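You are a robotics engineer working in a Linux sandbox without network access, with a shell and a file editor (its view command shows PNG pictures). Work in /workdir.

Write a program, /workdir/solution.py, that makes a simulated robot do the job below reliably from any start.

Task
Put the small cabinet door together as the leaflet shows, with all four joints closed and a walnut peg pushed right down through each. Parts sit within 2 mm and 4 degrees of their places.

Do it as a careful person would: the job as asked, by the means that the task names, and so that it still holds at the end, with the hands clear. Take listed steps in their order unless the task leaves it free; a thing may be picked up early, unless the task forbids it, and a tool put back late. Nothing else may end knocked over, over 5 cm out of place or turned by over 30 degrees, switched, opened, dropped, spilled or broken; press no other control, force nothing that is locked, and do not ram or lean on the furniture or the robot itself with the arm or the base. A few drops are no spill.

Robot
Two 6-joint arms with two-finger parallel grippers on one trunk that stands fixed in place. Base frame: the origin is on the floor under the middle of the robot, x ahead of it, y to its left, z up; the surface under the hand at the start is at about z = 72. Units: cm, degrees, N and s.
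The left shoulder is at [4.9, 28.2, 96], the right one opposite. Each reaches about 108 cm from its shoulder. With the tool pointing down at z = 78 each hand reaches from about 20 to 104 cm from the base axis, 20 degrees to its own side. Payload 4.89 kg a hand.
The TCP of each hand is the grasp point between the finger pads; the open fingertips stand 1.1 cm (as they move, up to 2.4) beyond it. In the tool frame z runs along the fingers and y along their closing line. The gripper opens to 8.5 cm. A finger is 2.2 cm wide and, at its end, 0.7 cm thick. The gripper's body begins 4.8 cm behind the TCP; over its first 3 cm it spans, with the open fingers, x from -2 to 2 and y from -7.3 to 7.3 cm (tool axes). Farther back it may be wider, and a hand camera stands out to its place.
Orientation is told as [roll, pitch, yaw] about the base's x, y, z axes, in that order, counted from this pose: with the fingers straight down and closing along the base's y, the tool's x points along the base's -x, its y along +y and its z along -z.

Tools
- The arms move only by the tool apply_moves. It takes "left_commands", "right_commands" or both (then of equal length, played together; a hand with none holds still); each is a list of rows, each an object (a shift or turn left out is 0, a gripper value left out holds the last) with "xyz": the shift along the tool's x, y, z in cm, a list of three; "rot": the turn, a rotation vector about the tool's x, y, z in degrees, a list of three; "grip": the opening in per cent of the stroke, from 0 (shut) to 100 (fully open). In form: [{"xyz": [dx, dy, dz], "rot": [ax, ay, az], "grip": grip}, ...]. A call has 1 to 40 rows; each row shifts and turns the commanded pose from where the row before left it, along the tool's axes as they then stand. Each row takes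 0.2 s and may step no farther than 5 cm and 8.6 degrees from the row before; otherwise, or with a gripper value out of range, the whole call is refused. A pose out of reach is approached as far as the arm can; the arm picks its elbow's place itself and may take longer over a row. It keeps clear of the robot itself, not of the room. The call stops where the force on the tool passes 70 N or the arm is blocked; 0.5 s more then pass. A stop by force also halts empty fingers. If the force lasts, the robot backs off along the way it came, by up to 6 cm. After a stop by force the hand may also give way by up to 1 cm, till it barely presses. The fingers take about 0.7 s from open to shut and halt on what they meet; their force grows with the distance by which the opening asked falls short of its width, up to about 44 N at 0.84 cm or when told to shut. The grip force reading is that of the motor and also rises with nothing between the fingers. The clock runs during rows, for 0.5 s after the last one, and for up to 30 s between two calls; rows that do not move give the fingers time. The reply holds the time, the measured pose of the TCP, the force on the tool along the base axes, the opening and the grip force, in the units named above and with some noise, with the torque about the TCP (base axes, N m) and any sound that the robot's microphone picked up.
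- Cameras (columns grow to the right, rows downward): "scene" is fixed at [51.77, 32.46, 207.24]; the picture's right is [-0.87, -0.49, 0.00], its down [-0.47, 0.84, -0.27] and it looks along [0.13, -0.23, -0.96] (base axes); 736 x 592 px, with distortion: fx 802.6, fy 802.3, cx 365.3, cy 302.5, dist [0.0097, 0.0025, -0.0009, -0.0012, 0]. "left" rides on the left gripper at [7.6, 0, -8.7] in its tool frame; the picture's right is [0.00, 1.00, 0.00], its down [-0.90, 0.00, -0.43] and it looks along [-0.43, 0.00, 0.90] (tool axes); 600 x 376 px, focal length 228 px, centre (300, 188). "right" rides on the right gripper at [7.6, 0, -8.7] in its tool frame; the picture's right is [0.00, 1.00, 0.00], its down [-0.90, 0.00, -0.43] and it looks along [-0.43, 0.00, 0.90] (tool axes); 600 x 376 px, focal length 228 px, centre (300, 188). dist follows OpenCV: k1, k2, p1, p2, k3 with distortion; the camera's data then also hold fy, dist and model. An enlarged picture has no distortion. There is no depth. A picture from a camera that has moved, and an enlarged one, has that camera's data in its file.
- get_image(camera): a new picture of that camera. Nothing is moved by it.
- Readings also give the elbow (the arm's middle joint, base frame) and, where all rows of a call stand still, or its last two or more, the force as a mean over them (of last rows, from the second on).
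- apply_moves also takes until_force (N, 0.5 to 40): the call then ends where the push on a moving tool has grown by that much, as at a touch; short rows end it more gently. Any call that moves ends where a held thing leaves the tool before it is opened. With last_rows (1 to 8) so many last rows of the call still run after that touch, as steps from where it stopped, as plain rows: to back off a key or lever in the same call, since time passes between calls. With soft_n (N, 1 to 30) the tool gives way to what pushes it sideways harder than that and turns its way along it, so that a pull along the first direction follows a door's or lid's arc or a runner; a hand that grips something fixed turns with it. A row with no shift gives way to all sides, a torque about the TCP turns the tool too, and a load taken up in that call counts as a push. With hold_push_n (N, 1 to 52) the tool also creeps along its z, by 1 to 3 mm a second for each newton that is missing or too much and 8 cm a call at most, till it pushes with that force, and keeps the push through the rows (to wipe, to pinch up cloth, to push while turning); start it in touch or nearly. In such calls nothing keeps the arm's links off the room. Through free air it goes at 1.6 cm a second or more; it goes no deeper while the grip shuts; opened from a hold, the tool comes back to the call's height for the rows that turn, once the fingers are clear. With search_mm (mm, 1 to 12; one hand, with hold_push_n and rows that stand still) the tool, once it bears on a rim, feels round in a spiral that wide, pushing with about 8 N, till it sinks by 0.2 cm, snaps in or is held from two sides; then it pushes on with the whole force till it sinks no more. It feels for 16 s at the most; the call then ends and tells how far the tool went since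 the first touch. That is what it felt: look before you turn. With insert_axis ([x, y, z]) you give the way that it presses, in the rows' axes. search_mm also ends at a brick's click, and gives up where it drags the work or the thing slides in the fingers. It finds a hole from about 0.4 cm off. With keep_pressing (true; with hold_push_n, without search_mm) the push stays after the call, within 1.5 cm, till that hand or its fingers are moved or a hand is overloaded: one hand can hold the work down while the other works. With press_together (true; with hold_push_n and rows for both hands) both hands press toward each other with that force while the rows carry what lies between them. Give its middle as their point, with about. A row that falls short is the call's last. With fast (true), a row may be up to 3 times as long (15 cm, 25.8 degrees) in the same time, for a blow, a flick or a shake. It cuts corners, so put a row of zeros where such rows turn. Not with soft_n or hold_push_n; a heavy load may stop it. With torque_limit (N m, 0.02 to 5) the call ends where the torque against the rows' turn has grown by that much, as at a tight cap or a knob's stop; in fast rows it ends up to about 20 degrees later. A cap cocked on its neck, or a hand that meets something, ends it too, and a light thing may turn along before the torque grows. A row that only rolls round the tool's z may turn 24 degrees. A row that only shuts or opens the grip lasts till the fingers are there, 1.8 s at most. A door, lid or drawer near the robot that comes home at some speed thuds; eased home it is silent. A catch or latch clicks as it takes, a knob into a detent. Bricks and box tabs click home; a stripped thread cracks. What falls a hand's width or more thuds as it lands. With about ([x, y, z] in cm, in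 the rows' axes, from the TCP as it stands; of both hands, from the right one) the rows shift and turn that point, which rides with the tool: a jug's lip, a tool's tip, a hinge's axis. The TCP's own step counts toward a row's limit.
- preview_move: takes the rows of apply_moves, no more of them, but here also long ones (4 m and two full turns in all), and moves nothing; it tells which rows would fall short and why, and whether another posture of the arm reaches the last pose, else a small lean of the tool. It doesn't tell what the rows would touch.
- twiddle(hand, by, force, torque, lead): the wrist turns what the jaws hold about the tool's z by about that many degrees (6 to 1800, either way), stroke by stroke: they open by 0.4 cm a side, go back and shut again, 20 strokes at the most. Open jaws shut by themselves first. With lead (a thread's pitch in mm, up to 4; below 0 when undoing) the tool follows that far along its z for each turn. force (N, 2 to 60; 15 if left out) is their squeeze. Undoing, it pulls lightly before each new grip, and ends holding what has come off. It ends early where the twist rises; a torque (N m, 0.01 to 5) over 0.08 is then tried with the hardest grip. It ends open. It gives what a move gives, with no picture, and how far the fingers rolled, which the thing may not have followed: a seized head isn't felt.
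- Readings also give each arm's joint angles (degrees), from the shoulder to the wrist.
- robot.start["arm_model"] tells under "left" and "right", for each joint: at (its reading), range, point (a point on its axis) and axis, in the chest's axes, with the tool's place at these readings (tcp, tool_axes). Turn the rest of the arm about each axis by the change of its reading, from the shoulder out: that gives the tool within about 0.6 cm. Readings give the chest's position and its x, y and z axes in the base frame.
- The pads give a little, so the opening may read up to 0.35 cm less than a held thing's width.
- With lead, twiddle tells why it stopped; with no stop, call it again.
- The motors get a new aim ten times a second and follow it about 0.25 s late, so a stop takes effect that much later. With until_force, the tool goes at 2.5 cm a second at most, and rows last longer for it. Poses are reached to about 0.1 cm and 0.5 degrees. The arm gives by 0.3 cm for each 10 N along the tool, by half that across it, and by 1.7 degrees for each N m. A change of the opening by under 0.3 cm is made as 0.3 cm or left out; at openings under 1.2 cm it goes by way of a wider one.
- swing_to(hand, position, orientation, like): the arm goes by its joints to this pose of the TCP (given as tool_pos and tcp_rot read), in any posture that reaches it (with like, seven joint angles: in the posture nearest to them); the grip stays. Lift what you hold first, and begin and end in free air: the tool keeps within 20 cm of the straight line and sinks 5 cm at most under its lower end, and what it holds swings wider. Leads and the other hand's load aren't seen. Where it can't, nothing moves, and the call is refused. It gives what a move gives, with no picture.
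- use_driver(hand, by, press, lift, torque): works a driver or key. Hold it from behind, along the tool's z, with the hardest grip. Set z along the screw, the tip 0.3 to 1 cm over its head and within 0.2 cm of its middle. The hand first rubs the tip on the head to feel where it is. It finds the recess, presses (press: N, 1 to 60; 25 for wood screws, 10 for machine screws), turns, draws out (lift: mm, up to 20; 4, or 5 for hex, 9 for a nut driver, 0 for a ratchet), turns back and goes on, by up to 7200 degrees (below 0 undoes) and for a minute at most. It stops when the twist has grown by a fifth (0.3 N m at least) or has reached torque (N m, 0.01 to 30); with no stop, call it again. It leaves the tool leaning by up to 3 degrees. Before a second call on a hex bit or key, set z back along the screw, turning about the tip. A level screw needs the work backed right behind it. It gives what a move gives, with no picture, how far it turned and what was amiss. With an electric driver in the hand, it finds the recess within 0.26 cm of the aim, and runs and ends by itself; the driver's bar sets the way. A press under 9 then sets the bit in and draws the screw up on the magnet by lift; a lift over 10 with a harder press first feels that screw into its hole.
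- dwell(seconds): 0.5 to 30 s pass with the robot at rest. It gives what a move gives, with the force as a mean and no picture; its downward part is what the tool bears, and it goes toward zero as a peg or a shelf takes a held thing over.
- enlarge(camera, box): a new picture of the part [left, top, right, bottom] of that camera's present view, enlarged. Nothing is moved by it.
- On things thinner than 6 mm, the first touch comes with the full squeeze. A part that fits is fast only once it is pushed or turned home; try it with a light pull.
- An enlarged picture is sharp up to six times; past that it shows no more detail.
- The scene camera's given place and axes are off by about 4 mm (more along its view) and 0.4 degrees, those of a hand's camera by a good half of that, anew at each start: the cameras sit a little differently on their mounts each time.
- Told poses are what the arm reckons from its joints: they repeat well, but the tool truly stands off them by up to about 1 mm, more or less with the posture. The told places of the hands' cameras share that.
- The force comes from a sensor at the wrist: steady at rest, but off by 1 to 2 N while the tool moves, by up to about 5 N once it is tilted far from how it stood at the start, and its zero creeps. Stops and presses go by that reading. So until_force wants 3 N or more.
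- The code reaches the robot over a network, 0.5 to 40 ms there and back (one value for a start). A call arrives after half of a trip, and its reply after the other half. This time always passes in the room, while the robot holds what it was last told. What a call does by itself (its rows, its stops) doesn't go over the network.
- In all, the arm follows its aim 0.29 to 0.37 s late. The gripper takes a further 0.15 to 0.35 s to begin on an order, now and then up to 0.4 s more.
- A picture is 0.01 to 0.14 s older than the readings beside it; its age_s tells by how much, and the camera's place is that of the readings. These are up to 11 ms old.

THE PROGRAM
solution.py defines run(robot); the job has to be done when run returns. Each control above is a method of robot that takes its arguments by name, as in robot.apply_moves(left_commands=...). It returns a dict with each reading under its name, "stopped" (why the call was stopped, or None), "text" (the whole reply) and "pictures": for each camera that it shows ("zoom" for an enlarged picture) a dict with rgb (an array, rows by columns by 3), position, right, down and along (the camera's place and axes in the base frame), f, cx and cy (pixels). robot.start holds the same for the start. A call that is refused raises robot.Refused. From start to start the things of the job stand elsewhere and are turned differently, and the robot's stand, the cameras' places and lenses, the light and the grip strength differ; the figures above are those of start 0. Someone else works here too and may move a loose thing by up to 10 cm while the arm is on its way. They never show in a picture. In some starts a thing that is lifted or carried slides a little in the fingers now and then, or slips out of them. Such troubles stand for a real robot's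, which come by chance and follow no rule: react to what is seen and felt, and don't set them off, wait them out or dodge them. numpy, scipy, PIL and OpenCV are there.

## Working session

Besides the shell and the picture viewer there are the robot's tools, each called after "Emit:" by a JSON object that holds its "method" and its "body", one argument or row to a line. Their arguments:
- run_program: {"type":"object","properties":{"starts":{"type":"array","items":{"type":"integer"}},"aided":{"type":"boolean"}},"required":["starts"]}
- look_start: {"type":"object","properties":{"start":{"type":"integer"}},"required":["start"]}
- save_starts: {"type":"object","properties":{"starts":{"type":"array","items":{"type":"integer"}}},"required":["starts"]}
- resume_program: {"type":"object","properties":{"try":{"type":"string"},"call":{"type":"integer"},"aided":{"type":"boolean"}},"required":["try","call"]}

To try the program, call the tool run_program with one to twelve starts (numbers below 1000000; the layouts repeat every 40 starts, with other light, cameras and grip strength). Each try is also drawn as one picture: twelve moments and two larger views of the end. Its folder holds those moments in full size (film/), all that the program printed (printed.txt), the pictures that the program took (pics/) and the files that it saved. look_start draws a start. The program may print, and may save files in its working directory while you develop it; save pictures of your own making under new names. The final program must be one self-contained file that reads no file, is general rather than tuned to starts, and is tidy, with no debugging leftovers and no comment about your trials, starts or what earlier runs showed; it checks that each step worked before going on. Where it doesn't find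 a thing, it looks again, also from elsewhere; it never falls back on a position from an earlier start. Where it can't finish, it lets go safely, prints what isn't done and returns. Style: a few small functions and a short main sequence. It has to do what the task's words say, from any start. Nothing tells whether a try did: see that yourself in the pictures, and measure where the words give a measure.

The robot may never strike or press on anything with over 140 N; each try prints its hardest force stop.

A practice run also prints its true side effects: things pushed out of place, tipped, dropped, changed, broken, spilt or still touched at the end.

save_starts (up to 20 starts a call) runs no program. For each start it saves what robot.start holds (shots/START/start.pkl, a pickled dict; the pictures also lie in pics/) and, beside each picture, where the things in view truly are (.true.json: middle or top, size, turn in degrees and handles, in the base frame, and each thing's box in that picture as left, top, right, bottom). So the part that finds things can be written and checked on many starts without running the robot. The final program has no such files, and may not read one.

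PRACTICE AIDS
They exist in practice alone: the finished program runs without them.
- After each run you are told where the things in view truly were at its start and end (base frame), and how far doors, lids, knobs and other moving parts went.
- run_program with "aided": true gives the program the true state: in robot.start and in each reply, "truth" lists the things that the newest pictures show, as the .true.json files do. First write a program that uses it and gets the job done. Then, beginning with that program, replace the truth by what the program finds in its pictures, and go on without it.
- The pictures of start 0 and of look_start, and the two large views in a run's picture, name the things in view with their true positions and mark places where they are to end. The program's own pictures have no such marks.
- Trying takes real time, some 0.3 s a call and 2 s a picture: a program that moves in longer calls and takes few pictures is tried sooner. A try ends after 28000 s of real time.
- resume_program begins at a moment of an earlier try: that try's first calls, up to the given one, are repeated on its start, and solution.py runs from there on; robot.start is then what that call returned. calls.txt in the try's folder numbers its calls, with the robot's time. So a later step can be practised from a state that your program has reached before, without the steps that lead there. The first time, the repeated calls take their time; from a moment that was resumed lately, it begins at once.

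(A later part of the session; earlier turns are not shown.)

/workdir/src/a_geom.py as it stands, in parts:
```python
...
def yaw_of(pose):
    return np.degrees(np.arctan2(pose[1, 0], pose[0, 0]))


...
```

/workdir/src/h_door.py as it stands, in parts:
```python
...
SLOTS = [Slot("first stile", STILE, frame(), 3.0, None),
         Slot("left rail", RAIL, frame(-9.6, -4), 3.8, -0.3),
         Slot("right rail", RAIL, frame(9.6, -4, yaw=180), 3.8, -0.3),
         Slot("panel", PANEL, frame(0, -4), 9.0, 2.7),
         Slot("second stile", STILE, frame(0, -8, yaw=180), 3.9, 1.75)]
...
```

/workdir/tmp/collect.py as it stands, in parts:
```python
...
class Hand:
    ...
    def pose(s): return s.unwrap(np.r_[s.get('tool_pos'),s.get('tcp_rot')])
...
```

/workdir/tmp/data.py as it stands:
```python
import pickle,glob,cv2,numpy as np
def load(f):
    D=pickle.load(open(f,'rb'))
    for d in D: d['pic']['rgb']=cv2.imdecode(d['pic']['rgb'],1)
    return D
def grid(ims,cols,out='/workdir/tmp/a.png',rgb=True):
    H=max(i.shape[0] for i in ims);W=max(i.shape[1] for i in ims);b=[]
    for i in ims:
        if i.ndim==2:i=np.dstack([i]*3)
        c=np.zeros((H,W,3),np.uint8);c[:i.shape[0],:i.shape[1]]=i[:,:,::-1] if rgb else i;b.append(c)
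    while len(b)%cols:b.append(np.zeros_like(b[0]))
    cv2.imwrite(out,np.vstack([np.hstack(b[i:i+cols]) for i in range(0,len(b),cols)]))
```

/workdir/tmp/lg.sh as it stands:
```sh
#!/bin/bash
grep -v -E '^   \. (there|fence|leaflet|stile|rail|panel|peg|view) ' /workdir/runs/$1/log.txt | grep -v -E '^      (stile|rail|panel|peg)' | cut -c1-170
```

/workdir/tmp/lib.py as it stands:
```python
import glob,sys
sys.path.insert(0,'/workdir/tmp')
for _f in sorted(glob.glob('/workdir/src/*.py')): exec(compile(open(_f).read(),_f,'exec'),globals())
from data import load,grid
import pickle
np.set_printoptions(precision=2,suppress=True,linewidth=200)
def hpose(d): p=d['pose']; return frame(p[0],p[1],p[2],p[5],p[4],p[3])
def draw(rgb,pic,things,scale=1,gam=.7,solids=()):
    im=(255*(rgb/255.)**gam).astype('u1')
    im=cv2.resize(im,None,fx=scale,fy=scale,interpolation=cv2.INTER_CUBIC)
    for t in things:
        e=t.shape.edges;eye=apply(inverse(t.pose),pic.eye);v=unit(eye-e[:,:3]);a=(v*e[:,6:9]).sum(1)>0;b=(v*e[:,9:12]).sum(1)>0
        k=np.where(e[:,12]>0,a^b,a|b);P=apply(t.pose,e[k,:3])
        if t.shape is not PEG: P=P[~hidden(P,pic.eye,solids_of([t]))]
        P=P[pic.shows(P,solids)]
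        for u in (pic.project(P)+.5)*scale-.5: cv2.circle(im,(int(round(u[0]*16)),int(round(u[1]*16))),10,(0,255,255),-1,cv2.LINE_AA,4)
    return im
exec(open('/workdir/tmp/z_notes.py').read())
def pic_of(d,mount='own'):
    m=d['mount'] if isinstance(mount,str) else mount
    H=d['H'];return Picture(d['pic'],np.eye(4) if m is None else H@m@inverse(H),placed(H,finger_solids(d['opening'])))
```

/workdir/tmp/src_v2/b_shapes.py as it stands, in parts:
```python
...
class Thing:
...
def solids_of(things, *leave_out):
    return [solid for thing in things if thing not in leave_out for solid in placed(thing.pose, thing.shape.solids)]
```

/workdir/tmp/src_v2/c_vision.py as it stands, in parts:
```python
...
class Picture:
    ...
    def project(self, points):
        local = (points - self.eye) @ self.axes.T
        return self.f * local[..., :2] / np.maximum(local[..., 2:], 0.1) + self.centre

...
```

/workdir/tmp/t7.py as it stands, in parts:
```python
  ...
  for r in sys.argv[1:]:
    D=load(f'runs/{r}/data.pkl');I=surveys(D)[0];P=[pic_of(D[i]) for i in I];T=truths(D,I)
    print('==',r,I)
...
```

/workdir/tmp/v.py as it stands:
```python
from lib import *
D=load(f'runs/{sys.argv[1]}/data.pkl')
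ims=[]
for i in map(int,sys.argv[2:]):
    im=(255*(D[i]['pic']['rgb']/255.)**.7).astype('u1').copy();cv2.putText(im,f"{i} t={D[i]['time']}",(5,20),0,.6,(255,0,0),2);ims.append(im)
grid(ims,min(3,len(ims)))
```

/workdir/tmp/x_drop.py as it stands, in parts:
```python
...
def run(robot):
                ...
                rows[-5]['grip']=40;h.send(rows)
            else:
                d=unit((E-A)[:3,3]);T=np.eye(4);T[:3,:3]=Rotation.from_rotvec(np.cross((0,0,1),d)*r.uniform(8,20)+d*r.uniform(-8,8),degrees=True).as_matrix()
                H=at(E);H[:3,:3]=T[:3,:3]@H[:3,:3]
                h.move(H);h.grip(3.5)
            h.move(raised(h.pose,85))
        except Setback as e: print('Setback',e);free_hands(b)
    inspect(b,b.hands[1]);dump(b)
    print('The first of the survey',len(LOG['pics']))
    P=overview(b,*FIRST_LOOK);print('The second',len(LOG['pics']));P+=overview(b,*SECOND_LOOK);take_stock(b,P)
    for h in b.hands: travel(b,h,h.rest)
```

```bash
cd /workdir; tmp/lg.sh 020_start17 | sed -n 1,150p
```

```text
SURVEY fence [93.2   5.92] -134.94 leaflet [-12.67   8.59  -1.69]
   . mount stile [ 0.04 -0.09 -0.07 -0.09 -0.02 -0.   -0.03 -0.   -0.01] 0.47
   . mount stile [-0.08  0.05  0.03  0.03 -0.07 -0.11 -0.14  0.01 -0.1 ] 0.22
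SURVEY fence [93.19  5.88] -134.87 leaflet [-12.65   8.68  -1.78]
   . SLOT first stile 112.0
   . FETCH peg left cost 0.0 [85.06  4.52] -> [69.73 -0.4 ]
   . track peg 0.82 [0.1  0.06 0.  ]
   . settled [0.06 0.01 0.08] 0.0
   . took peg 0.97
   . way peg 78 3 0.0 4.0 23.55
   . held peg 0.49 [0.05 0.13 0.  ] [-0.03  0.02  0.  ] 27
   . held peg 0.41 [0.02 0.15 0.01] [-0.06  0.66  0.  ] 27
   . FETCH peg left cost 0.0 [80.57  4.46] -> [65.48  3.84]
   . track peg 0.86 [0.02 0.05 0.  ]
   . settled [-0.06  0.06 -0.03] 0.1
   . took peg 0.97
   . way peg 78 2 0.0 0.0 15.16
   . held peg 0.7 [0.05 0.13 0.  ] [-0.02  0.09 -0.  ] 29
   . held peg 0.74 [ 0.05  0.13 -0.  ] [-0.04  0.52 -0.  ] 29
   . FETCH rail left cost 0.0 [91.06 15.97] -> [90.86 37.83]
   . track rail 0.76 [ 0.02 -0.03 -0.01]
   . settled [0.   0.   0.02] -0.08
      STOP left stopped in row 1 (left hand): the force on the tool passed its limit a [91.18 16.   74.75] [-0.1  0.1  0.6]
   . took rail 3.8
   . way rail 76 3 6.0 12.0 24.49
   . held rail 0.07 [ 0.14 -0.05  0.  ] [0.01 0.   0.  ] 31
   . held rail 0.12 [ 0.79 -0.03 -0.13] [ 0.65 -0.    0.  ] 31
Setback: the rail does not lie well in the fingers
   . way rail 76 3 6.0 12.0 24.48
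      STOP left stopped in row 4 (left hand): the force on the tool changed by as much [91.22 15.99 76.08] [0.2 0.3 1.2]
      STOP left stopped in row 3 (left hand): the force on the tool changed by as much [91.2  16.   76.09] [0.3 0.8 0.6]
SURVEY fence [93.2   5.87] -134.95 leaflet [-12.71   8.69  -1.67]
   . SLOT first stile 237.8
   . FETCH rail left cost 0.0 [90.6 14. ] -> [90.91 37.83]
   . track rail 0.8 [0.05 0.01 0.07]
   . settled [ 0.   -0.02 -0.03] -0.42
   . took rail 3.8
   . way rail 78 3 6.0 12.0 26.58
   . held rail 0.74 [ 0.05  0.13 -0.  ] [0.01 0.02 0.  ] 43
   . held rail 0.73 [ 0.11  0.12 -0.08] [-0.44  0.04  0.03] 43
   . FETCH stile left cost 0.0 [78.87 20.1 ] -> [88.81 10.25]
   . track stile 0.75 [0.01 0.04 0.11]
   . settled [-0.01 -0.05 -0.01] -0.17
   . took stile 3.4
   . way stile 78 4 18.0 38.0 14.03
   . held stile 0.67 [-0.17  0.02  0.01] [-0.    0.06 -0.03] 45
   . held stile 0.76 [-0.15  0.01  0.16] [-0.    0.16 -0.04] 45
   . track stile 0.93 [ 0.04 -0.06  0.09]
   DOOR [-0.  0.  0.] [0.05 3.07 0.22]
      STOP left stopped in row 37 (left hand): the force on the tool changed by as muc [88.92  9.99 73.63] [-0.6  1.3  0.2]
   . pushed first stile left 0 [-0.59 -0.05 -0.05] [-0.6  1.3  0.2]
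   . track stile 0.93 [-0.04 -0.02 -0.22]
   DOOR [ 0.01 -0.02  0.  ]
   . SLOT left rail 338.9
   . track rail 0.83 [-0.07 -0.01  0.1 ]
   . track rail 0.75 [ 0.04  0.07 -0.08]
   . groove {0: np.float32(-0.07711645), 180: np.float32(0.8789593)}
   . FETCH rail left cost 0.0 [90.88 37.85] -> [92.17 20.44]
   . track rail 0.81 [-0.04  0.02  0.25]
   . settled [ 0.03  0.02 -0.06] 0.03
   . took rail 3.8
   . way rail 76 2 6.0 6.0 17.5
   . held rail 0.71 [ 0.04  0.1  -0.  ] [ 0.01 -0.02  0.  ] 51
   . held rail 0.8 [ 0.11  0.1  -0.09] [ 0.61 -0.01 -0.  ] 51
   . track stile 0.88 [ 0.01 -0.02  0.21]
   . track rail 0.87 [-0.01 -0.04  0.41]
   DOOR [ 0.02 -0.04  0.21] [-0.12  3.79 -0.04]
   . settled [-0.03  0.05 -0.06] -0.41
   . took rail 3.8
   . settled [ 0.01 -0.05 -0.  ] 0.05
      STOP left stopped in row 24 (left hand): the force on the tool changed by as muc [94.48 18.11 74.73] [-0.1  2.2  0.3]
   . slid left rail left 1.5 [-0.28  0.01  0.05] [-0.1  2.2  0.3]
   . track stile 0.8 [-0.08 -0.01 -0.03]
   . track rail 0.78 [-0.02  0.02  0.  ]
   DOOR [-0.06 -0.06  0.18] [-0.02 -0.03  0.  ]
   . SLOT right rail 403.1
   . track rail 0.77 [-0.06 -0.04  0.02]
   . track rail 0.83 [ 0.03  0.07 -0.02]
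   . groove {0: np.float32(0.4818069), 180: np.float32(-0.06362744)}
   . FETCH rail left cost 0.0 [71.25 25.17] -> [78.63  6.89]
   . track rail 0.78 [ 0.04 -0.03 -0.03]
   . settled [-0.03  0.05  0.08] -0.23
   . took rail 0.0
Setback: the fingers missed the rail
   . track stile 0.83 [-0.02 -0.    0.03]
   . track rail 0.81 [-0.01  0.01 -0.05]
   DOOR [-0.07 -0.06  0.21] [-0.01 -0.04 -0.05]
SURVEY fence [93.21  5.85] -134.98 leaflet [-12.67   8.64  -1.61]
   . SLOT right rail 472.3
   . track rail 0.82 [-0.03 -0.06  0.14]
   . track rail 0.78 [ 0.05  0.09 -0.09]
   . groove {0: np.float32(0.4418578), 180: np.float32(-0.102380134)}
   . FETCH rail left cost 0.0 [71.2  18.09] -> [78.65  6.89]
   . track rail 0.78 [ 0.   -0.07 -0.17]
   . settled [0.07 0.05 0.  ] 0.28
   . took rail 3.8
   . way rail 76 2 4.0 4.0 13.63
   . held rail 0.83 [-0.19  0.13 -0.  ] [-0.04  0.01  0.  ] 71
   . held rail 0.82 [-0.16  0.13 -0.05] [-0.31  0.01  0.  ] 71
   . track stile 0.89 [ 0.03 -0.02 -0.1 ]
   . track rail 0.85 [-0.01  0.02 -0.05]
   . track rail 0.71 [-0.03  0.06 -0.01]
   DOOR [-0.04 -0.09  0.14] [-0.01 -0.06 -0.05] [-0.01  3.8   0.03]
   . settled [ 0.02 -0.08  0.05] -0.09
   . took rail 3.8
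   . settled [0.07 0.03 0.03] 0.04
      STOP left stopped in row 23 (left hand): the force on the tool changed by as muc [81.31  4.25 74.71] [-1.2  1.3  1.7]
   . slid right rail left 0.0 [-0.32  0.02  0.04] [-1.2  1.3  1.7]
   . track stile 0.8 [-0.09  0.01 -0.04]
   . track rail 0.91 [ 0.04 -0.05  0.44]
   . track rail 0.83 [ 0.01 -0.01  0.11]
   DOOR [-0.13 -0.08  0.1 ] [ 0.04 -0.01  0.44] [-0.01  0.01  0.11]
   . SLOT panel 553.4
   . FETCH panel left cost 5.38 [110.2   36.98] -> [81.77 17.44]
   . track panel 0.87 [-0.07  0.01 -0.15]
   . settled [-0.04  0.02 -0.  ] 0.11
   . took panel 5.8
   . way panel 76 4 0.0 20.0 38.7
   . held panel 0.78 [0.1  0.07 0.03] [ 0.06 -0.03 -0.37] 75
   . held panel 0.7 [0.16 0.08 0.03] [ 0.07 -0.43 -0.28] 75
   . track stile 0.85 [-0.02  0.    0.18]
   . track rail 0.76 [0.04 0.04 0.04]
   . track rail 0.78 [ 0.01  0.   -0.33]
   . track panel 0.87 [ 0.01 -0.02 -0.44]
   DOOR [-0.15 -0.07  0.28] [ 0.04 -0.05  0.04] [-0.01  0.01 -0.33] [-0.08  9.   -0.57]
   . settled [-0.03  0.01  0.01] 0.08
   . took panel 5.8
   . settled [-0.02  0.01 -0.02] 0.01
   . slid panel left 0.0 [-0.07  0.01 -0.02] [-0.6  0.4  0. ]
   . pushed panel left 0 [-0.01  0.05 -0.09] [-0.7  0.5  0.3]
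   . track stile 0.85 [ 0.01 -0.01 -0.04]
   . track rail 0.81 [ 0.05 -0.05  0.24]
   . track rail 0.8 [ 0.02  0.01 -0.13]
   . track panel 0.93 [-0.01 -0.11 -0.1 ]
   DOOR [-0.14 -0.08  0.24] [0.05 0.   0.24] [-0.02  0.02 -0.13] [-0.01  0.18 -0.1 ]
   . unseated panel 0.18
   . rubbed [-3.5  3.7  9.9] [ 0.01  0.05 -0.02]
   . track stile 0.81 [ 0.    0.   -0.09]
   . track rail 0.88 [ 0.04 -0.    0.27]
   . track rail 0.78 [ 0.01 -0.   -0.05]
   . track panel 0.87 [ 0.01  0.01 -0.02]
   DOOR [-0.14 -0.08  0.14] [0.04 0.01 0.27] [-0.01  0.02 -0.05] [ 0.01  0.01 -0.02]
   . SLOT second stile 642.4
   . FETCH stile left cost 0.0 [52.95  1.9 ] -> [82.55 16.66]
   . track stile 0.7 [0.18 0.   0.02]
   . settled [ 0.08  0.01 -0.02] -0.21
   . took stile 3.4
   . way stile 76 3 26.0 26.0 35.91
   . held stile 0.61 [-0.14  0.08  0.  ] [-0.01  0.08  0.04] 80
   . held stile 0.71 [-0.12  0.1   0.14] [-0.01  0.08  0.09] 80
```

```bash
cd /workdir; tmp/lg.sh 020_start19 | grep -v settled | sed -n 1,190p
```

```text
SURVEY fence [81.97  4.69] -90.18 leaflet [-3.81  7.1   6.94]
   . mount stile [-0.06  0.2   0.07 -0.02  0.03 -0.18 -0.23 -0.02  1.  ] 0.5
   . mount stile [ 0.1   0.02 -0.02 -0.23  0.23 -0.   -0.07 -0.11 -0.44] 0.24
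SURVEY fence [81.83  5.04] -90.1 leaflet [-3.46  7.16  6.85]
   . SLOT first stile 107.6
   . FETCH stile right cost 0.0 [ 64.22 -10.77] -> [ 60.58 -27.92]
   . track stile 1.0 [-0.04 -0.03 -0.04]
   . took stile 3.4
   . way stile 80 3 6.0 14.0 19.81
   . held stile 0.75 [0.01 0.01 0.  ] [ 0.01 -0.05 -0.06] 26
   . held stile 0.84 [0.02 0.01 0.06] [-0.    0.18 -0.05] 26
   . FETCH rail left cost 0.0 [62.68 13.41] -> [54.65 17.09]
   . track rail 0.75 [ 0.04 -0.01  0.3 ]
   . took rail 3.8
   . way rail 76 3 6.0 10.0 10.74
   . held rail 0.69 [-0.04 -0.03 -0.  ] [-0.01 -0.01  0.02] 28
   . held rail 0.72 [-0.01 -0.04 -0.05] [-0.33 -0.01  0.02] 28
   . FETCH stile left cost 0.0 [75.55 12.51] -> [75.63  5.05]
   . track stile 0.76 [-0.21 -0.04  0.3 ]
   . took stile 3.4
   . way stile 78 4 18.0 44.0 21.21
      STOP left stopped in row 31 (left hand): the held thing left the tool; the comma [68.61  5.66 77.99] [-0.6 -0.4  0.1]
      TEXT ['stopped in row 31 (left hand): the held thing left the tool; the commanded pose is now the measured one']
Setback: the stile slipped out of the fingers
SURVEY fence [81.8   5.05] -90.1 leaflet [-3.5   7.18  6.85]
   . SLOT first stile 230.4
   . FETCH stile left cost 0.0 [68.83  6.43] -> [75.6   5.06]
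   . track stile 0.8 [ 0.16  0.01 -0.02]
   . took stile 3.4
   . way stile 76 2 0.0 0.0 6.76
   . held stile 0.69 [-0.13  0.13  0.  ] [-0.02  0.11  0.02] 40
   . held stile 0.74 [-0.12  0.13  0.15] [-0.02 -0.21  0.03] 40
   . track stile 0.83 [ 0.1  -0.06  0.03]
   DOOR [ 0.  0. -0.] [0.12 2.98 0.15]
      STOP left stopped in row 37 (left hand): the force on the tool changed by as muc [75.79  4.91 73.65] [-1.6  0.5  0.5]
   . pushed first stile left 0 [-0.66 -0.03  0.1 ] [-1.6  0.5  0.5]
   . track stile 0.89 [ 0.03  0.11 -0.13]
   DOOR [0.15 0.1  0.03]
   . SLOT left rail 295.4
   . track rail 0.8 [-0.06 -0.04  0.31]
   . track rail 0.84 [ 0.07  0.05 -0.36]
   . groove {0: np.float32(0.4778134), 180: np.float32(-0.10817019)}
   . FETCH rail left cost 0.0 [54.7  17.04] -> [70.91 14.51]
   . track rail 0.69 [-0.05 -0.03  0.06]
   . took rail 3.8
   . way rail 76 3 6.0 10.0 16.53
      STOP left stopped in row 19 (left hand): the held thing left the tool; the comma [67.73 15.49 76.15] [-1.5 -0.7  2.1]
      TEXT ['stopped in row 19 (left hand): the held thing left the tool; the commanded pose is now the measured one']
Setback: the rail slipped out of the fingers
   . track stile 0.82 [-0.01 -0.    0.07]
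   DOOR [0.14 0.09 0.1 ]
SURVEY fence [81.96  4.76] -90.46 leaflet [-3.81  7.01  7.25]
   . SLOT left rail 361.6
   . track rail 0.77 [ 0.   -0.03  0.08]
   . track rail 0.8 [0.02 0.05 0.35]
   . groove {0: np.float32(-0.05938407), 180: np.float32(0.5163288)}
   . FETCH rail left cost 0.0 [68.09 17.03] -> [70.9  14.51]
   . track rail 0.84 [-0.02  0.04 -0.08]
   . took rail 3.8
   . way rail 76 2 0.0 0.0 3.72
   . held rail 0.65 [-0.08 -0.08  0.  ] [ 0.09  0.03 -0.01] 59
   . held rail 0.68 [-0.01 -0.08 -0.09] [ 0.85  0.02 -0.  ] 59
   . track stile 0.87 [0.05 0.   0.03]
   . track rail 0.84 [ 0.09  0.02 -0.19]
   DOOR [-0.08 -0.07  0.48] [ 0.    3.83 -0.42]
   . took rail 3.8
      STOP left stopped in row 24 (left hand): the force on the tool changed by as muc [74.71 14.5  74.73] [-1.2 -0.6  0.1]
   . slid left rail left 0.0 [-0.28  0.04  0.01] [-1.2 -0.6  0.1]
   . track stile 0.85 [ 0.06 -0.02  0.08]
   . track rail 0.86 [-0. -0.  0.]
   DOOR [-0.02 -0.09  0.56] [-0.   -0.01  0.  ]
   . SLOT right rail 442.9
   . track rail 0.81 [-0.02  0.06  0.2 ]
   . track rail 0.76 [0.06 0.02 0.35]
   . groove {0: np.float32(0.47393942), 180: np.float32(-0.10262624)}
   . FETCH rail left cost 0.0 [65.71 31.31] -> [70.89 -4.82]
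   . track rail 0.7 [ 0.02 -0.    0.02]
   . took rail 3.8
   . way rail 76 3 0.0 10.0 39.79
   . held rail 0.67 [ 0.01 -0.06 -0.  ] [-0.08 -0.03 -0.01] 65
   . held rail 0.67 [ 0.04 -0.07 -0.06] [-0.71 -0.03  0.  ] 65
   . track stile 0.95 [-0.29 -0.07  0.02]
   . track rail 0.9 [-0.03 -0.01  0.06]
   . track rail 0.95 [0.22 0.11 0.11]
   DOOR [-0.31 -0.17  0.58] [-0.03  0.01  0.06] [ 0.07  3.83 -0.02]
   . took rail 3.8
   . slid right rail right 0.0 [-0.34  0.02  0.01] [-7.7  0.7  2.8]
   . track stile 0.97 [-0.02 -0.03  0.01]
   . track rail 0.93 [ 0.   -0.    0.23]
   . track rail 0.94 [ 0.   -0.01  0.06]
   DOOR [-0.33 -0.2   0.59] [0.   0.01 0.23] [-0.    0.03  0.06]
   . SLOT panel 514.9
   . FETCH panel left cost 0.0 [82.92 43.02] -> [65.57  5.08]
   . track panel 0.9 [ 0.07  0.12 -0.11]
   . took panel 5.8
   . way panel 78 4 4.0 20.0 65.74
      STOP left stopped in row 15 (left hand): the held thing left the tool; the comma [70.46 48.62 77.99] [ 0.4 -0.6  0.5]
      TEXT ['stopped in row 15 (left hand): the held thing left the tool; the commanded pose is now the measured one']
Setback: the panel slipped out of the fingers
   . track stile 0.84 [0.28 0.12 0.02]
   . track rail 0.72 [0.01 0.01 0.05]
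   . track rail 0.83 [ 0.03  0.02 -0.07]
   DOOR [-0.05 -0.07  0.61] [0.01 0.   0.05] [-0.03  0.05 -0.07]
SURVEY fence [81.98  4.76] -90.25 leaflet [-3.79  7.    7.02]
   . SLOT panel 579.3
   . FETCH panel left cost 0.0 [70.16 53.49] -> [65.69  4.8 ]
   . track panel 0.91 [ 0.04  0.1  -0.21]
   . took panel 5.8
   . way panel 78 3 4.0 12.0 48.89
   . held panel 0.64 [0.13 0.11 0.01] [ 0.03 -0.02 -0.  ] 80
   . held panel 0.82 [0.14 0.11 0.15] [-0.02  0.06  0.08] 80
   . track stile 0.71 [-0.03  0.01  0.14]
   . track rail 0.68 [ 0.04  0.05 -0.05]
   . track rail 0.75 [0.01 0.   0.04]
   . track panel 0.92 [-0.03 -0.01  0.18]
   DOOR [-0.1  -0.07  0.54] [ 0.04 -0.05 -0.05] [-0.01  0.06  0.04] [ 0.03  8.99 -0.13]
   . took panel 5.8
   . slid panel left 0.0 [ 0.02 -0.01  0.02] [-0.3  0.5  0.1]
   . pushed panel left 0 [ 0.01 -0.   -0.09] [-1.1 -0.6 -0.4]
   . track stile 0.9 [ 0.05 -0.02 -0.21]
   . track rail 0.84 [ 0.01 -0.04  0.17]
   . track rail 0.86 [ 0.05 -0.01 -0.03]
   . track panel 0.92 [ 0.02  0.14 -0.09]
   DOOR [-0.04 -0.1   0.33] [ 0.01 -0.01  0.17] [-0.05  0.05 -0.03] [ 0.02 -0.1  -0.09]
   . SLOT second stile 675.3
   . FETCH stile right cost 0.0 [ 60.64 -27.92] -> [66.78  4.8 ]
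   . track stile 0.97 [-0.01 -0.05 -0.18]
   . took stile 3.4
   . way stile 80 3 34.0 42.0 33.48
      STOP right stopped in row 31 (right hand): the held thing left the tool; the comm [66.85  4.9  79.96] [-0.1 -0.4 -0.2]
      TEXT ['stopped in row 31 (right hand): the held thing left the tool; the commanded pose is now the measured one']
Setback: the stile slipped out of the fingers
   . track stile 0.9 [-0.   -0.01  0.  ]
   . track rail 0.87 [0.   0.02 0.11]
   . track rail 0.81 [ 0.04 -0.    0.03]
   . track panel 0.92 [ 0.02  0.01 -0.  ]
   DOOR [-0.04 -0.1   0.33] [ 0.   -0.03  0.11] [-0.04  0.05  0.03] [ 0.02 -0.11 -0.  ]
SURVEY fence [81.92  5.05] -90.54 leaflet [-3.56  7.04  7.29]
   . SLOT second stile 745.0
   . track stile 0.82 [-0.02 -0.01  0.01]
   . track rail 0.87 [ 0.01  0.   -0.1 ]
   . track rail 0.85 [ 0.04 -0.    0.11]
   . track panel 0.72 [0.03 0.01 0.03]
   . track stile 0.89 [-0.2  -0.05  0.14]
   DOOR [ 0.25 -0.06  0.63] [ 0.01 -0.04 -0.1 ] [-0.04  0.05  0.11] [ 0.03 -0.11  0.03] [ 0.15  3.41 -4.72]
   . took stile 3.4
   . slid second stile left 2.0 [0.01 0.05 0.  ] [-1.6 -0.3  1.1]
      STOP left stopped in row 26 (left hand): the force on the tool changed by as muc [67.76  4.76 73.58] [-1.6 -0.2 -0.4]
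   . pushed second stile left 0 [-0.81 -0.04 -0.09] [-1.6 -0.2 -0.4]
   . track stile 0.88 [-0.    0.01 -0.01]
   . track rail 0.89 [-0.01 -0.05 -0.13]
   . track rail 0.89 [ 0.01 -0.09 -0.23]
   . track panel 0.86 [ 0.03  0.05 -0.11]
   . track stile 0.49 [-0.01 -0.05 -0.16]
   . track panel 0.79 [ 0.1   0.06 -0.11]
   . track panel 0.75 [ 0.04  0.02 -0.17]
Setback: a panel of the door is not where it was
   . track stile 0.9 [ 0.01  0.01 -0.03]
   . track rail 0.4 [-0.01  0.12 -0.05]
   . track rail 0.48 [-0.   -0.01 -0.25]
   DOOR [ 0.25 -0.03  0.59] [-0.01 -0.11 -0.05] [ 0.   -0.05 -0.25]
SURVEY fence [81.95  4.76] -90.25 leaflet [-3.82  7.03  7.01]
SURVEY fence [81.93  5.04] -90.62 leaflet [-3.3   7.1   7.54]
   . SLOT panel 898.5
Setback: the stile cannot be moved
   . track stile 0.9 [-0.01 -0.02  0.02]
   . track rail 0.93 [-0.   -0.12 -0.11]
   . track rail 0.9 [ 0.01  0.01 -0.2 ]
   DOOR [ 0.24 -0.06  0.69] [-0.    0.01 -0.11] [-0.01 -0.04 -0.2 ]
SURVEY fence [81.97  4.74] -90.31 leaflet [-3.85  7.01  7.12]
SURVEY fence [81.96  4.98] -90.4 leaflet [-3.33  7.07  7.37]
   . SLOT panel 1006.8
Setback: the stile cannot be moved
   . track stile 0.87 [ 0.01  0.03 -0.02]
   . track rail 0.88 [ 0.   -0.01 -0.11]
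   . track rail 0.86 [-0.01  0.   -0.24]
   DOOR [ 0.18 -0.06  0.46] [ 0.    0.02 -0.11] [ 0.01 -0.04 -0.24]
SURVEY fence [81.96  4.75] -90.23 leaflet [-3.81  7.04  7.02]
SURVEY fence [81.92  5.05] -90.53 leaflet [-3.28  7.11  7.48]
   . SLOT panel 1114.0
Setback: the stile cannot be moved
```

```bash
cd /workdir; grep -n -B12 'panel of the door' runs/020_start19/log.txt | cut -c1-150; python3 tmp/v.py 020_start17 30 31 42; cp tmp/a.png tmp/b.png; python3 - <<'E'
import sys;sys.path.insert(0,'tmp')
from lib import *
D=load('runs/020_start19/data.pkl')
print([(i,d['time']) for i,d in enumerate(D)][90:104])
D=load('runs/020_start17/data.pkl')
for i in (30,31): print([(o['name'],o['centre'],o['yaw']) for o in D[i]['truth']],D[i]['H'][:3,3],yaw_of(D[i]['H']),D[i]['opening'])
E
```

```text
335-   . track rail 0.89 [-0.01 -0.05 -0.13]
336-   . there rail [1. 1. 1. 1.]
337-   . track rail 0.89 [ 0.01 -0.09 -0.23]
338-   . there rail [1. 1. 1. 1.]
339-   . track panel 0.86 [ 0.03  0.05 -0.11]
340-   . there panel [0. 0. 1. 1. 1. 1.]
341-   . track stile 0.49 [-0.01 -0.05 -0.16]
342-   . there stile [1. 1. 1. 1.]
343-   . track panel 0.79 [ 0.1   0.06 -0.11]
344-   . there panel [0. 0. 1. 1. 1. 1.]
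345-   . track panel 0.75 [ 0.04  0.02 -0.17]
346-   . there panel [0. 0. 1. 1. 1. 1.]
347:Setback: a panel of the door is not where it was
[(90, 736.5), (91, 739.2), (92, 742.1), (93, 745.0), (94, 759.4), (95, 801.9), (96, 805.1), (97, 809.5), (98, 815.1), (99, 818.7), (100, 821.2), (101, 824.1), (102, 827.0), (103, 833.6)]
[('door stile', [78.9, 20.0, 72.9], 50.0), ('door rail', [91.1, 15.9, 72.9], -123.0), ('door rail', [71.3, 25.1, 72.9], 155.0), ('raised panel', [110.2, 36.8, 72.9], 25.0), ('door stile', [53.0, 1.9, 72.9], 65.0), ('walnut peg', [65.5, 3.8, 73.6], 118.0), ('walnut peg', [69.6, -0.5, 73.6], -178.0), ('walnut peg', [77.3, -1.2, 73.6], 10.0), ('walnut peg', [75.2, -24.5, 73.6], -9.0), ('cabinet door leaflet', [114.6, 1.7, 85.3], -137.0), ('peg block', [69.3, -9.9, 72.9], -135.0)] [89.86 16.71 80.83] -32.20000000000001 8.5
[('door stile', [78.9, 20.0, 72.9], 50.0), ('door rail', [91.2, 16.0, 72.9], -123.0), ('door rail', [71.3, 25.1, 72.9], 155.0), ('raised panel', [110.2, 36.8, 72.9], 25.0), ('door stile', [53.0, 1.9, 72.9], 65.0), ('walnut peg', [65.5, 3.8, 73.6], 118.0), ('walnut peg', [69.6, -0.5, 73.6], -178.0), ('walnut peg', [77.3, -1.2, 73.6], 10.0), ('walnut peg', [75.2, -24.5, 73.6], -9.0), ('cabinet door leaflet', [114.6, 1.7, 85.3], -137.0)] [90.87 37.8  76.25] -32.7 3.8
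```

View /workdir/tmp/b.png

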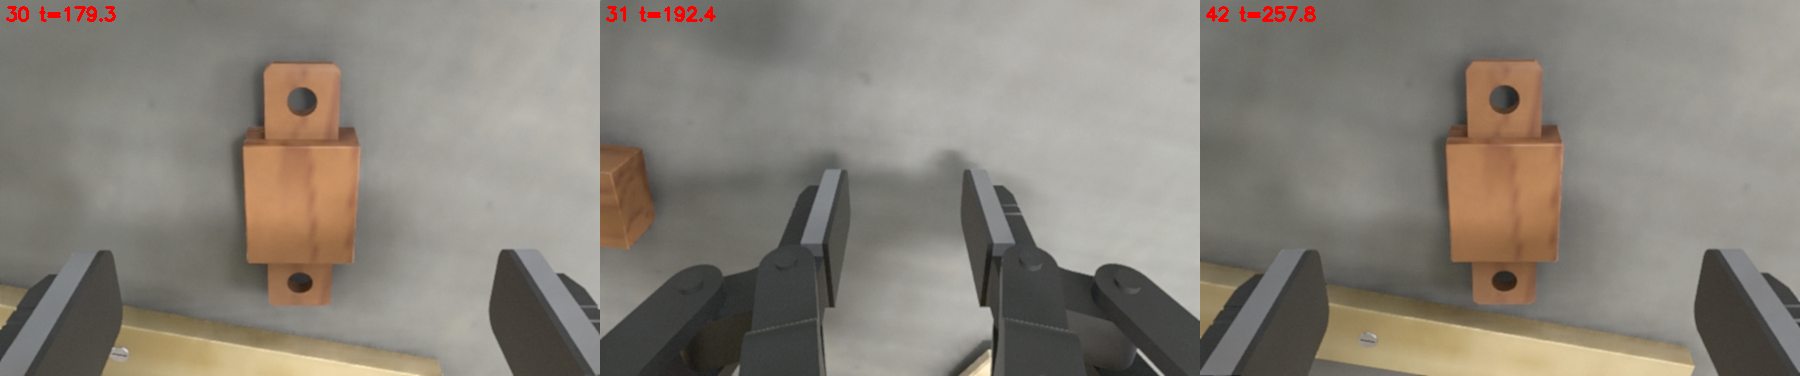

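```bash
cd /workdir; for s in 18 22; do tmp/lg.sh 020_start$s | grep -B6 -A3 'no free way'; done; grep -h -E 'unseated|rubbed|DRAG' runs/020_*/log.txt; for d in runs/020_*; do echo "$d $(grep DOOR $d/log.txt | tail -1)"; done; grep -h ' mount' runs/020_*/log.txt
```

```text
   . took peg 0.96
   . way peg 78 2 0.0 0.0 4.47
   . FETCH peg right cost 0.0 [ 77.11 -13.01] -> [71.49  6.55]
   . track peg 0.87 [0.11 0.1  0.  ]
   . settled [ 0.01 -0.02 -0.03] 0.0
   . took peg 0.96
Setback there is no free way for the hand
   . way peg 78 2 0.0 0.0 0.0
   . FETCH peg right cost 0.0 [ 76.49 -22.42] -> [71.49  6.55]
   . track peg 0.87 [0.06 0.12 0.  ]
   . took peg 0.92
   . way peg 78 4 0.0 10.0 35.49
   . FETCH peg right cost 0.0 [ 78.24 -22.6 ] -> [78.52 -0.78]
   . track peg 0.93 [0.08 0.08 0.  ]
   . settled [-0.    0.01 -0.06] 0.0
   . took peg 0.92
Setback there is no free way for the hand
   . way peg 78 2 0.0 0.0 0.0
   . FETCH peg right cost 0.0 [ 74.85 -25.95] -> [78.52 -0.78]
   . track peg 0.91 [0.05 0.1  0.  ]
   . unseated panel 0.23
   . rubbed [-5.2 -1.9 12.4] [-0.07  0.06  0.03]
   . unseated panel 0.13
   . rubbed [ 2.3 -1.1  6.1] [ 0.15 -0.02  0.03]
   . unseated panel 0.18
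   . rubbed [-3.5  3.7  9.9] [ 0.01  0.05 -0.02]
   . DRAG panel left -47 [109.32  19.75] [ 0. 17.]
   . rubbed [0.4 4.8 1.4] [-0.06 -0.22 -0.21]
   . DRAG panel left -40 [109.12  36.43] [-17.   0.]
   . rubbed [2.9 5.6 3.7] [ 0.15  0.25 -0.18]
   . unseated panel 0.14
   . rubbed [-0.4 -2.2  4.2] [ 0.08  0.   -0.18]
runs/020_start10    DOOR [-0.39 -0.06  0.07] [-0.02  0.04 -0.01] [ 0.01 -0.07 -0.07] [-0.05 -0.   -0.06] [ 0.01 -0.03  0.02]
runs/020_start11    DOOR [ 0.15  0.03 -0.28] [-0.07  0.06 -0.02] [-0.03  0.08 -0.12] [ 0.04 -0.05  0.09] [-0.05 -0.02 -0.05]
runs/020_start14    DOOR [ 0.09 -0.03  0.35] [-0.01  0.05  0.  ] [-0.03 -0.05 -0.09] [ 0.04 -0.03 -0.02] [-0.01 -0.03  0.03]
runs/020_start17    DOOR [-0.01 -0.09 -0.06] [ 0.01 -0.06  0.07] [ 0.02 -0.06  0.06] [-0.03 -0.12  0.02] [ 0.06 -0.03  0.07]
runs/020_start18    DOOR [ 0.19 -0.12  0.06] [-0.04 -0.   -0.09] [-0.01 -0.1   0.12] [-0.64 -0.05 -0.18] [-0.03 -0.05 -0.  ]
runs/020_start19    DOOR [ 0.18 -0.06  0.46] [ 0.    0.02 -0.11] [ 0.01 -0.04 -0.24]
runs/020_start20    DOOR [ 0.05  0.1  -0.01] [ 0.01 -0.07  0.06] [-0.02 -0.05 -0.14] [-0.01  0.08  0.07] [ 0.03 -0.03  0.02]
runs/020_start22    DOOR [ 0.11 -0.04  0.06] [-0.01 -0.02 -0.1 ] [-0.05 -0.11 -0.17] [-0.03 -0.02 -0.08] [-0.03 -0.06 -0.02]
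   . mount stile [-0.2   0.05  0.17  0.19  0.19 -0.11  0.    0.31  0.22] 0.2
   . mount stile [ 0.11 -0.02  0.2  -0.1  -0.14  0.08 -0.45  0.16 -0.11] 0.61
   . mount stile [ 0.12 -0.02 -0.54 -0.05  0.09  0.03  0.18  0.22 -0.76] 0.19
   . mount stile [-0.12 -0.16 -0.12  0.24  0.28 -0.18 -0.4   0.19  0.2 ] 0.43
   . mount stile [ 0.14 -0.18 -0.46 -0.01  0.14 -0.   -0.09 -0.18 -0.29] 0.24
   . mount stile [-0.11  0.13  0.19  0.22 -0.36  0.02 -0.01 -0.06  0.19] 0.23
   . mount stile [ 0.04 -0.09 -0.07 -0.09 -0.02 -0.   -0.03 -0.   -0.01] 0.47
   . mount stile [-0.08  0.05  0.03  0.03 -0.07 -0.11 -0.14  0.01 -0.1 ] 0.22
   . mount stile [-0.22  0.16  0.01 -0.17  0.18 -0.13 -0.43  0.09 -0.33] 0.38
   . mount stile [ 0.07  0.    0.34  0.22 -0.04 -0.35 -0.02  0.14  0.12] 0.27
   . mount stile [-0.06  0.2   0.07 -0.02  0.03 -0.18 -0.23 -0.02  1.  ] 0.5
   . mount stile [ 0.1   0.02 -0.02 -0.23  0.23 -0.   -0.07 -0.11 -0.44] 0.24
   . mount stile [-0.31  0.06  0.37 -0.08  0.03 -0.23 -0.15  0.08  1.32] 0.14
   . mount stile [ 0.2   0.09 -0.03 -0.13 -0.02 -0.01 -0.09  0.14 -0.01] 0.14
   . mount stile [-0.22 -0.24  0.44  0.29 -0.05  0.16  0.04 -0.21  0.16] 0.26
   . mount stile [-0.01 -0.11  0.32  0.09  0.17 -0.05 -0.06 -0.07  0.15] 0.24
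```

```bash
cd /workdir; cat > tmp/v2.py <<'E'
from lib import *
ims=[]
for r in sys.argv[1:]:
    D=load(f'runs/{r}/data.pkl')
    i=int([l for l in open(f'runs/{r}/log.txt') if 'The first of' in l][0].split()[-1])-1
    im=(255*(D[i]['pic']['rgb']/255.)**.7).astype('u1').copy();cv2.putText(im,f"{r} {i}",(5,20),0,.6,(255,0,0),2);ims.append(im)
grid(ims,3)
E
python3 tmp/v2.py 020_start{10,11,14,17,18,20,22}
```

```text
(no output)
```

View /workdir/tmp/a.png

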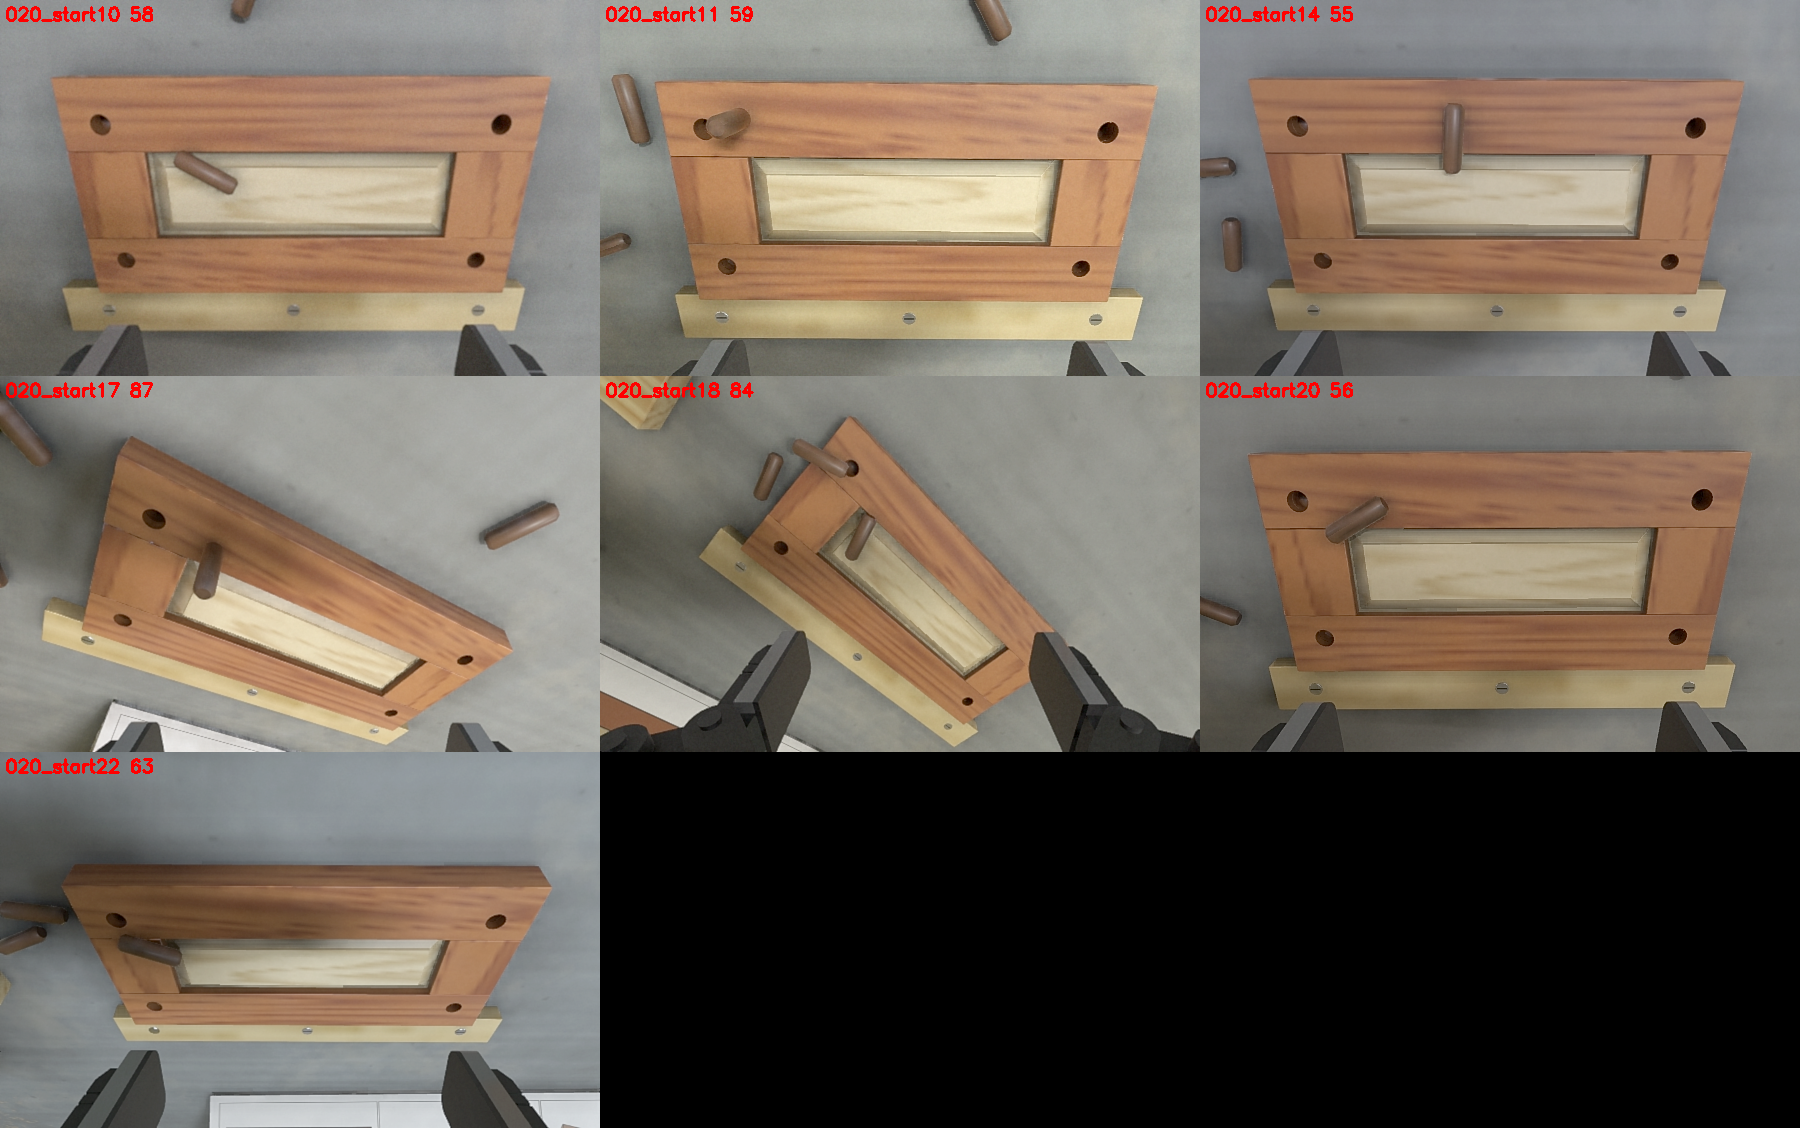

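```bash
cd /workdir; grep -B12 'The first of' runs/020_start18/log.txt | cut -c1-160; cat > tmp/t23.py <<'E'
from lib import *
ims=[]
for r,i in (('020_start18',84),('020_start22',63),('020_start17',87),('020_start11',59)):
    D=load(f'runs/{r}/data.pkl');S=pickle.load(open(f'runs/{r}/state.pkl','rb'))
    door=[Thing(s.shape,p) for s,p in zip(SLOTS,S['door'])];p=pic_of(D[i])
    im=draw(D[i]['pic']['rgb'],p,[door[3]],2.5,solids=solids_of(door,door[3]))
    c=(p.project(door[3].pose[:3,3][None])[0]*2.5).astype(int);ims.append(cv2.getRectSubPix(im,(900,560),(float(c[0]),float(c[1]))))
grid(ims,2)
E
python3 tmp/t23.py
```

```text
   . there rail [1. 1. 1. 1.]
   . track rail 0.87 [ 0.01 -0.17  0.12]
   . there rail [1. 1. 1. 1.]
   . track panel 0.71 [ 0.03  0.06 -0.05]
   . there panel [1. 1. 0. 0.]
   . track stile 0.9 [ 0.03 -0.04 -0.  ]
   . there stile [1. 1. 1. 1.]
   . track panel 0.85 [-0.2   0.05  0.03]
   . there panel [1. 1. 0. 0.]
   . track panel 0.94 [-0.64  0.06 -0.18]
   . there panel [1. 1. 1. 1.]
   DOOR [ 0.19 -0.12  0.06] [-0.04 -0.   -0.09] [-0.01 -0.1   0.12] [-0.64 -0.05 -0.18] [-0.03 -0.05 -0.  ]
The first of the survey 85
```

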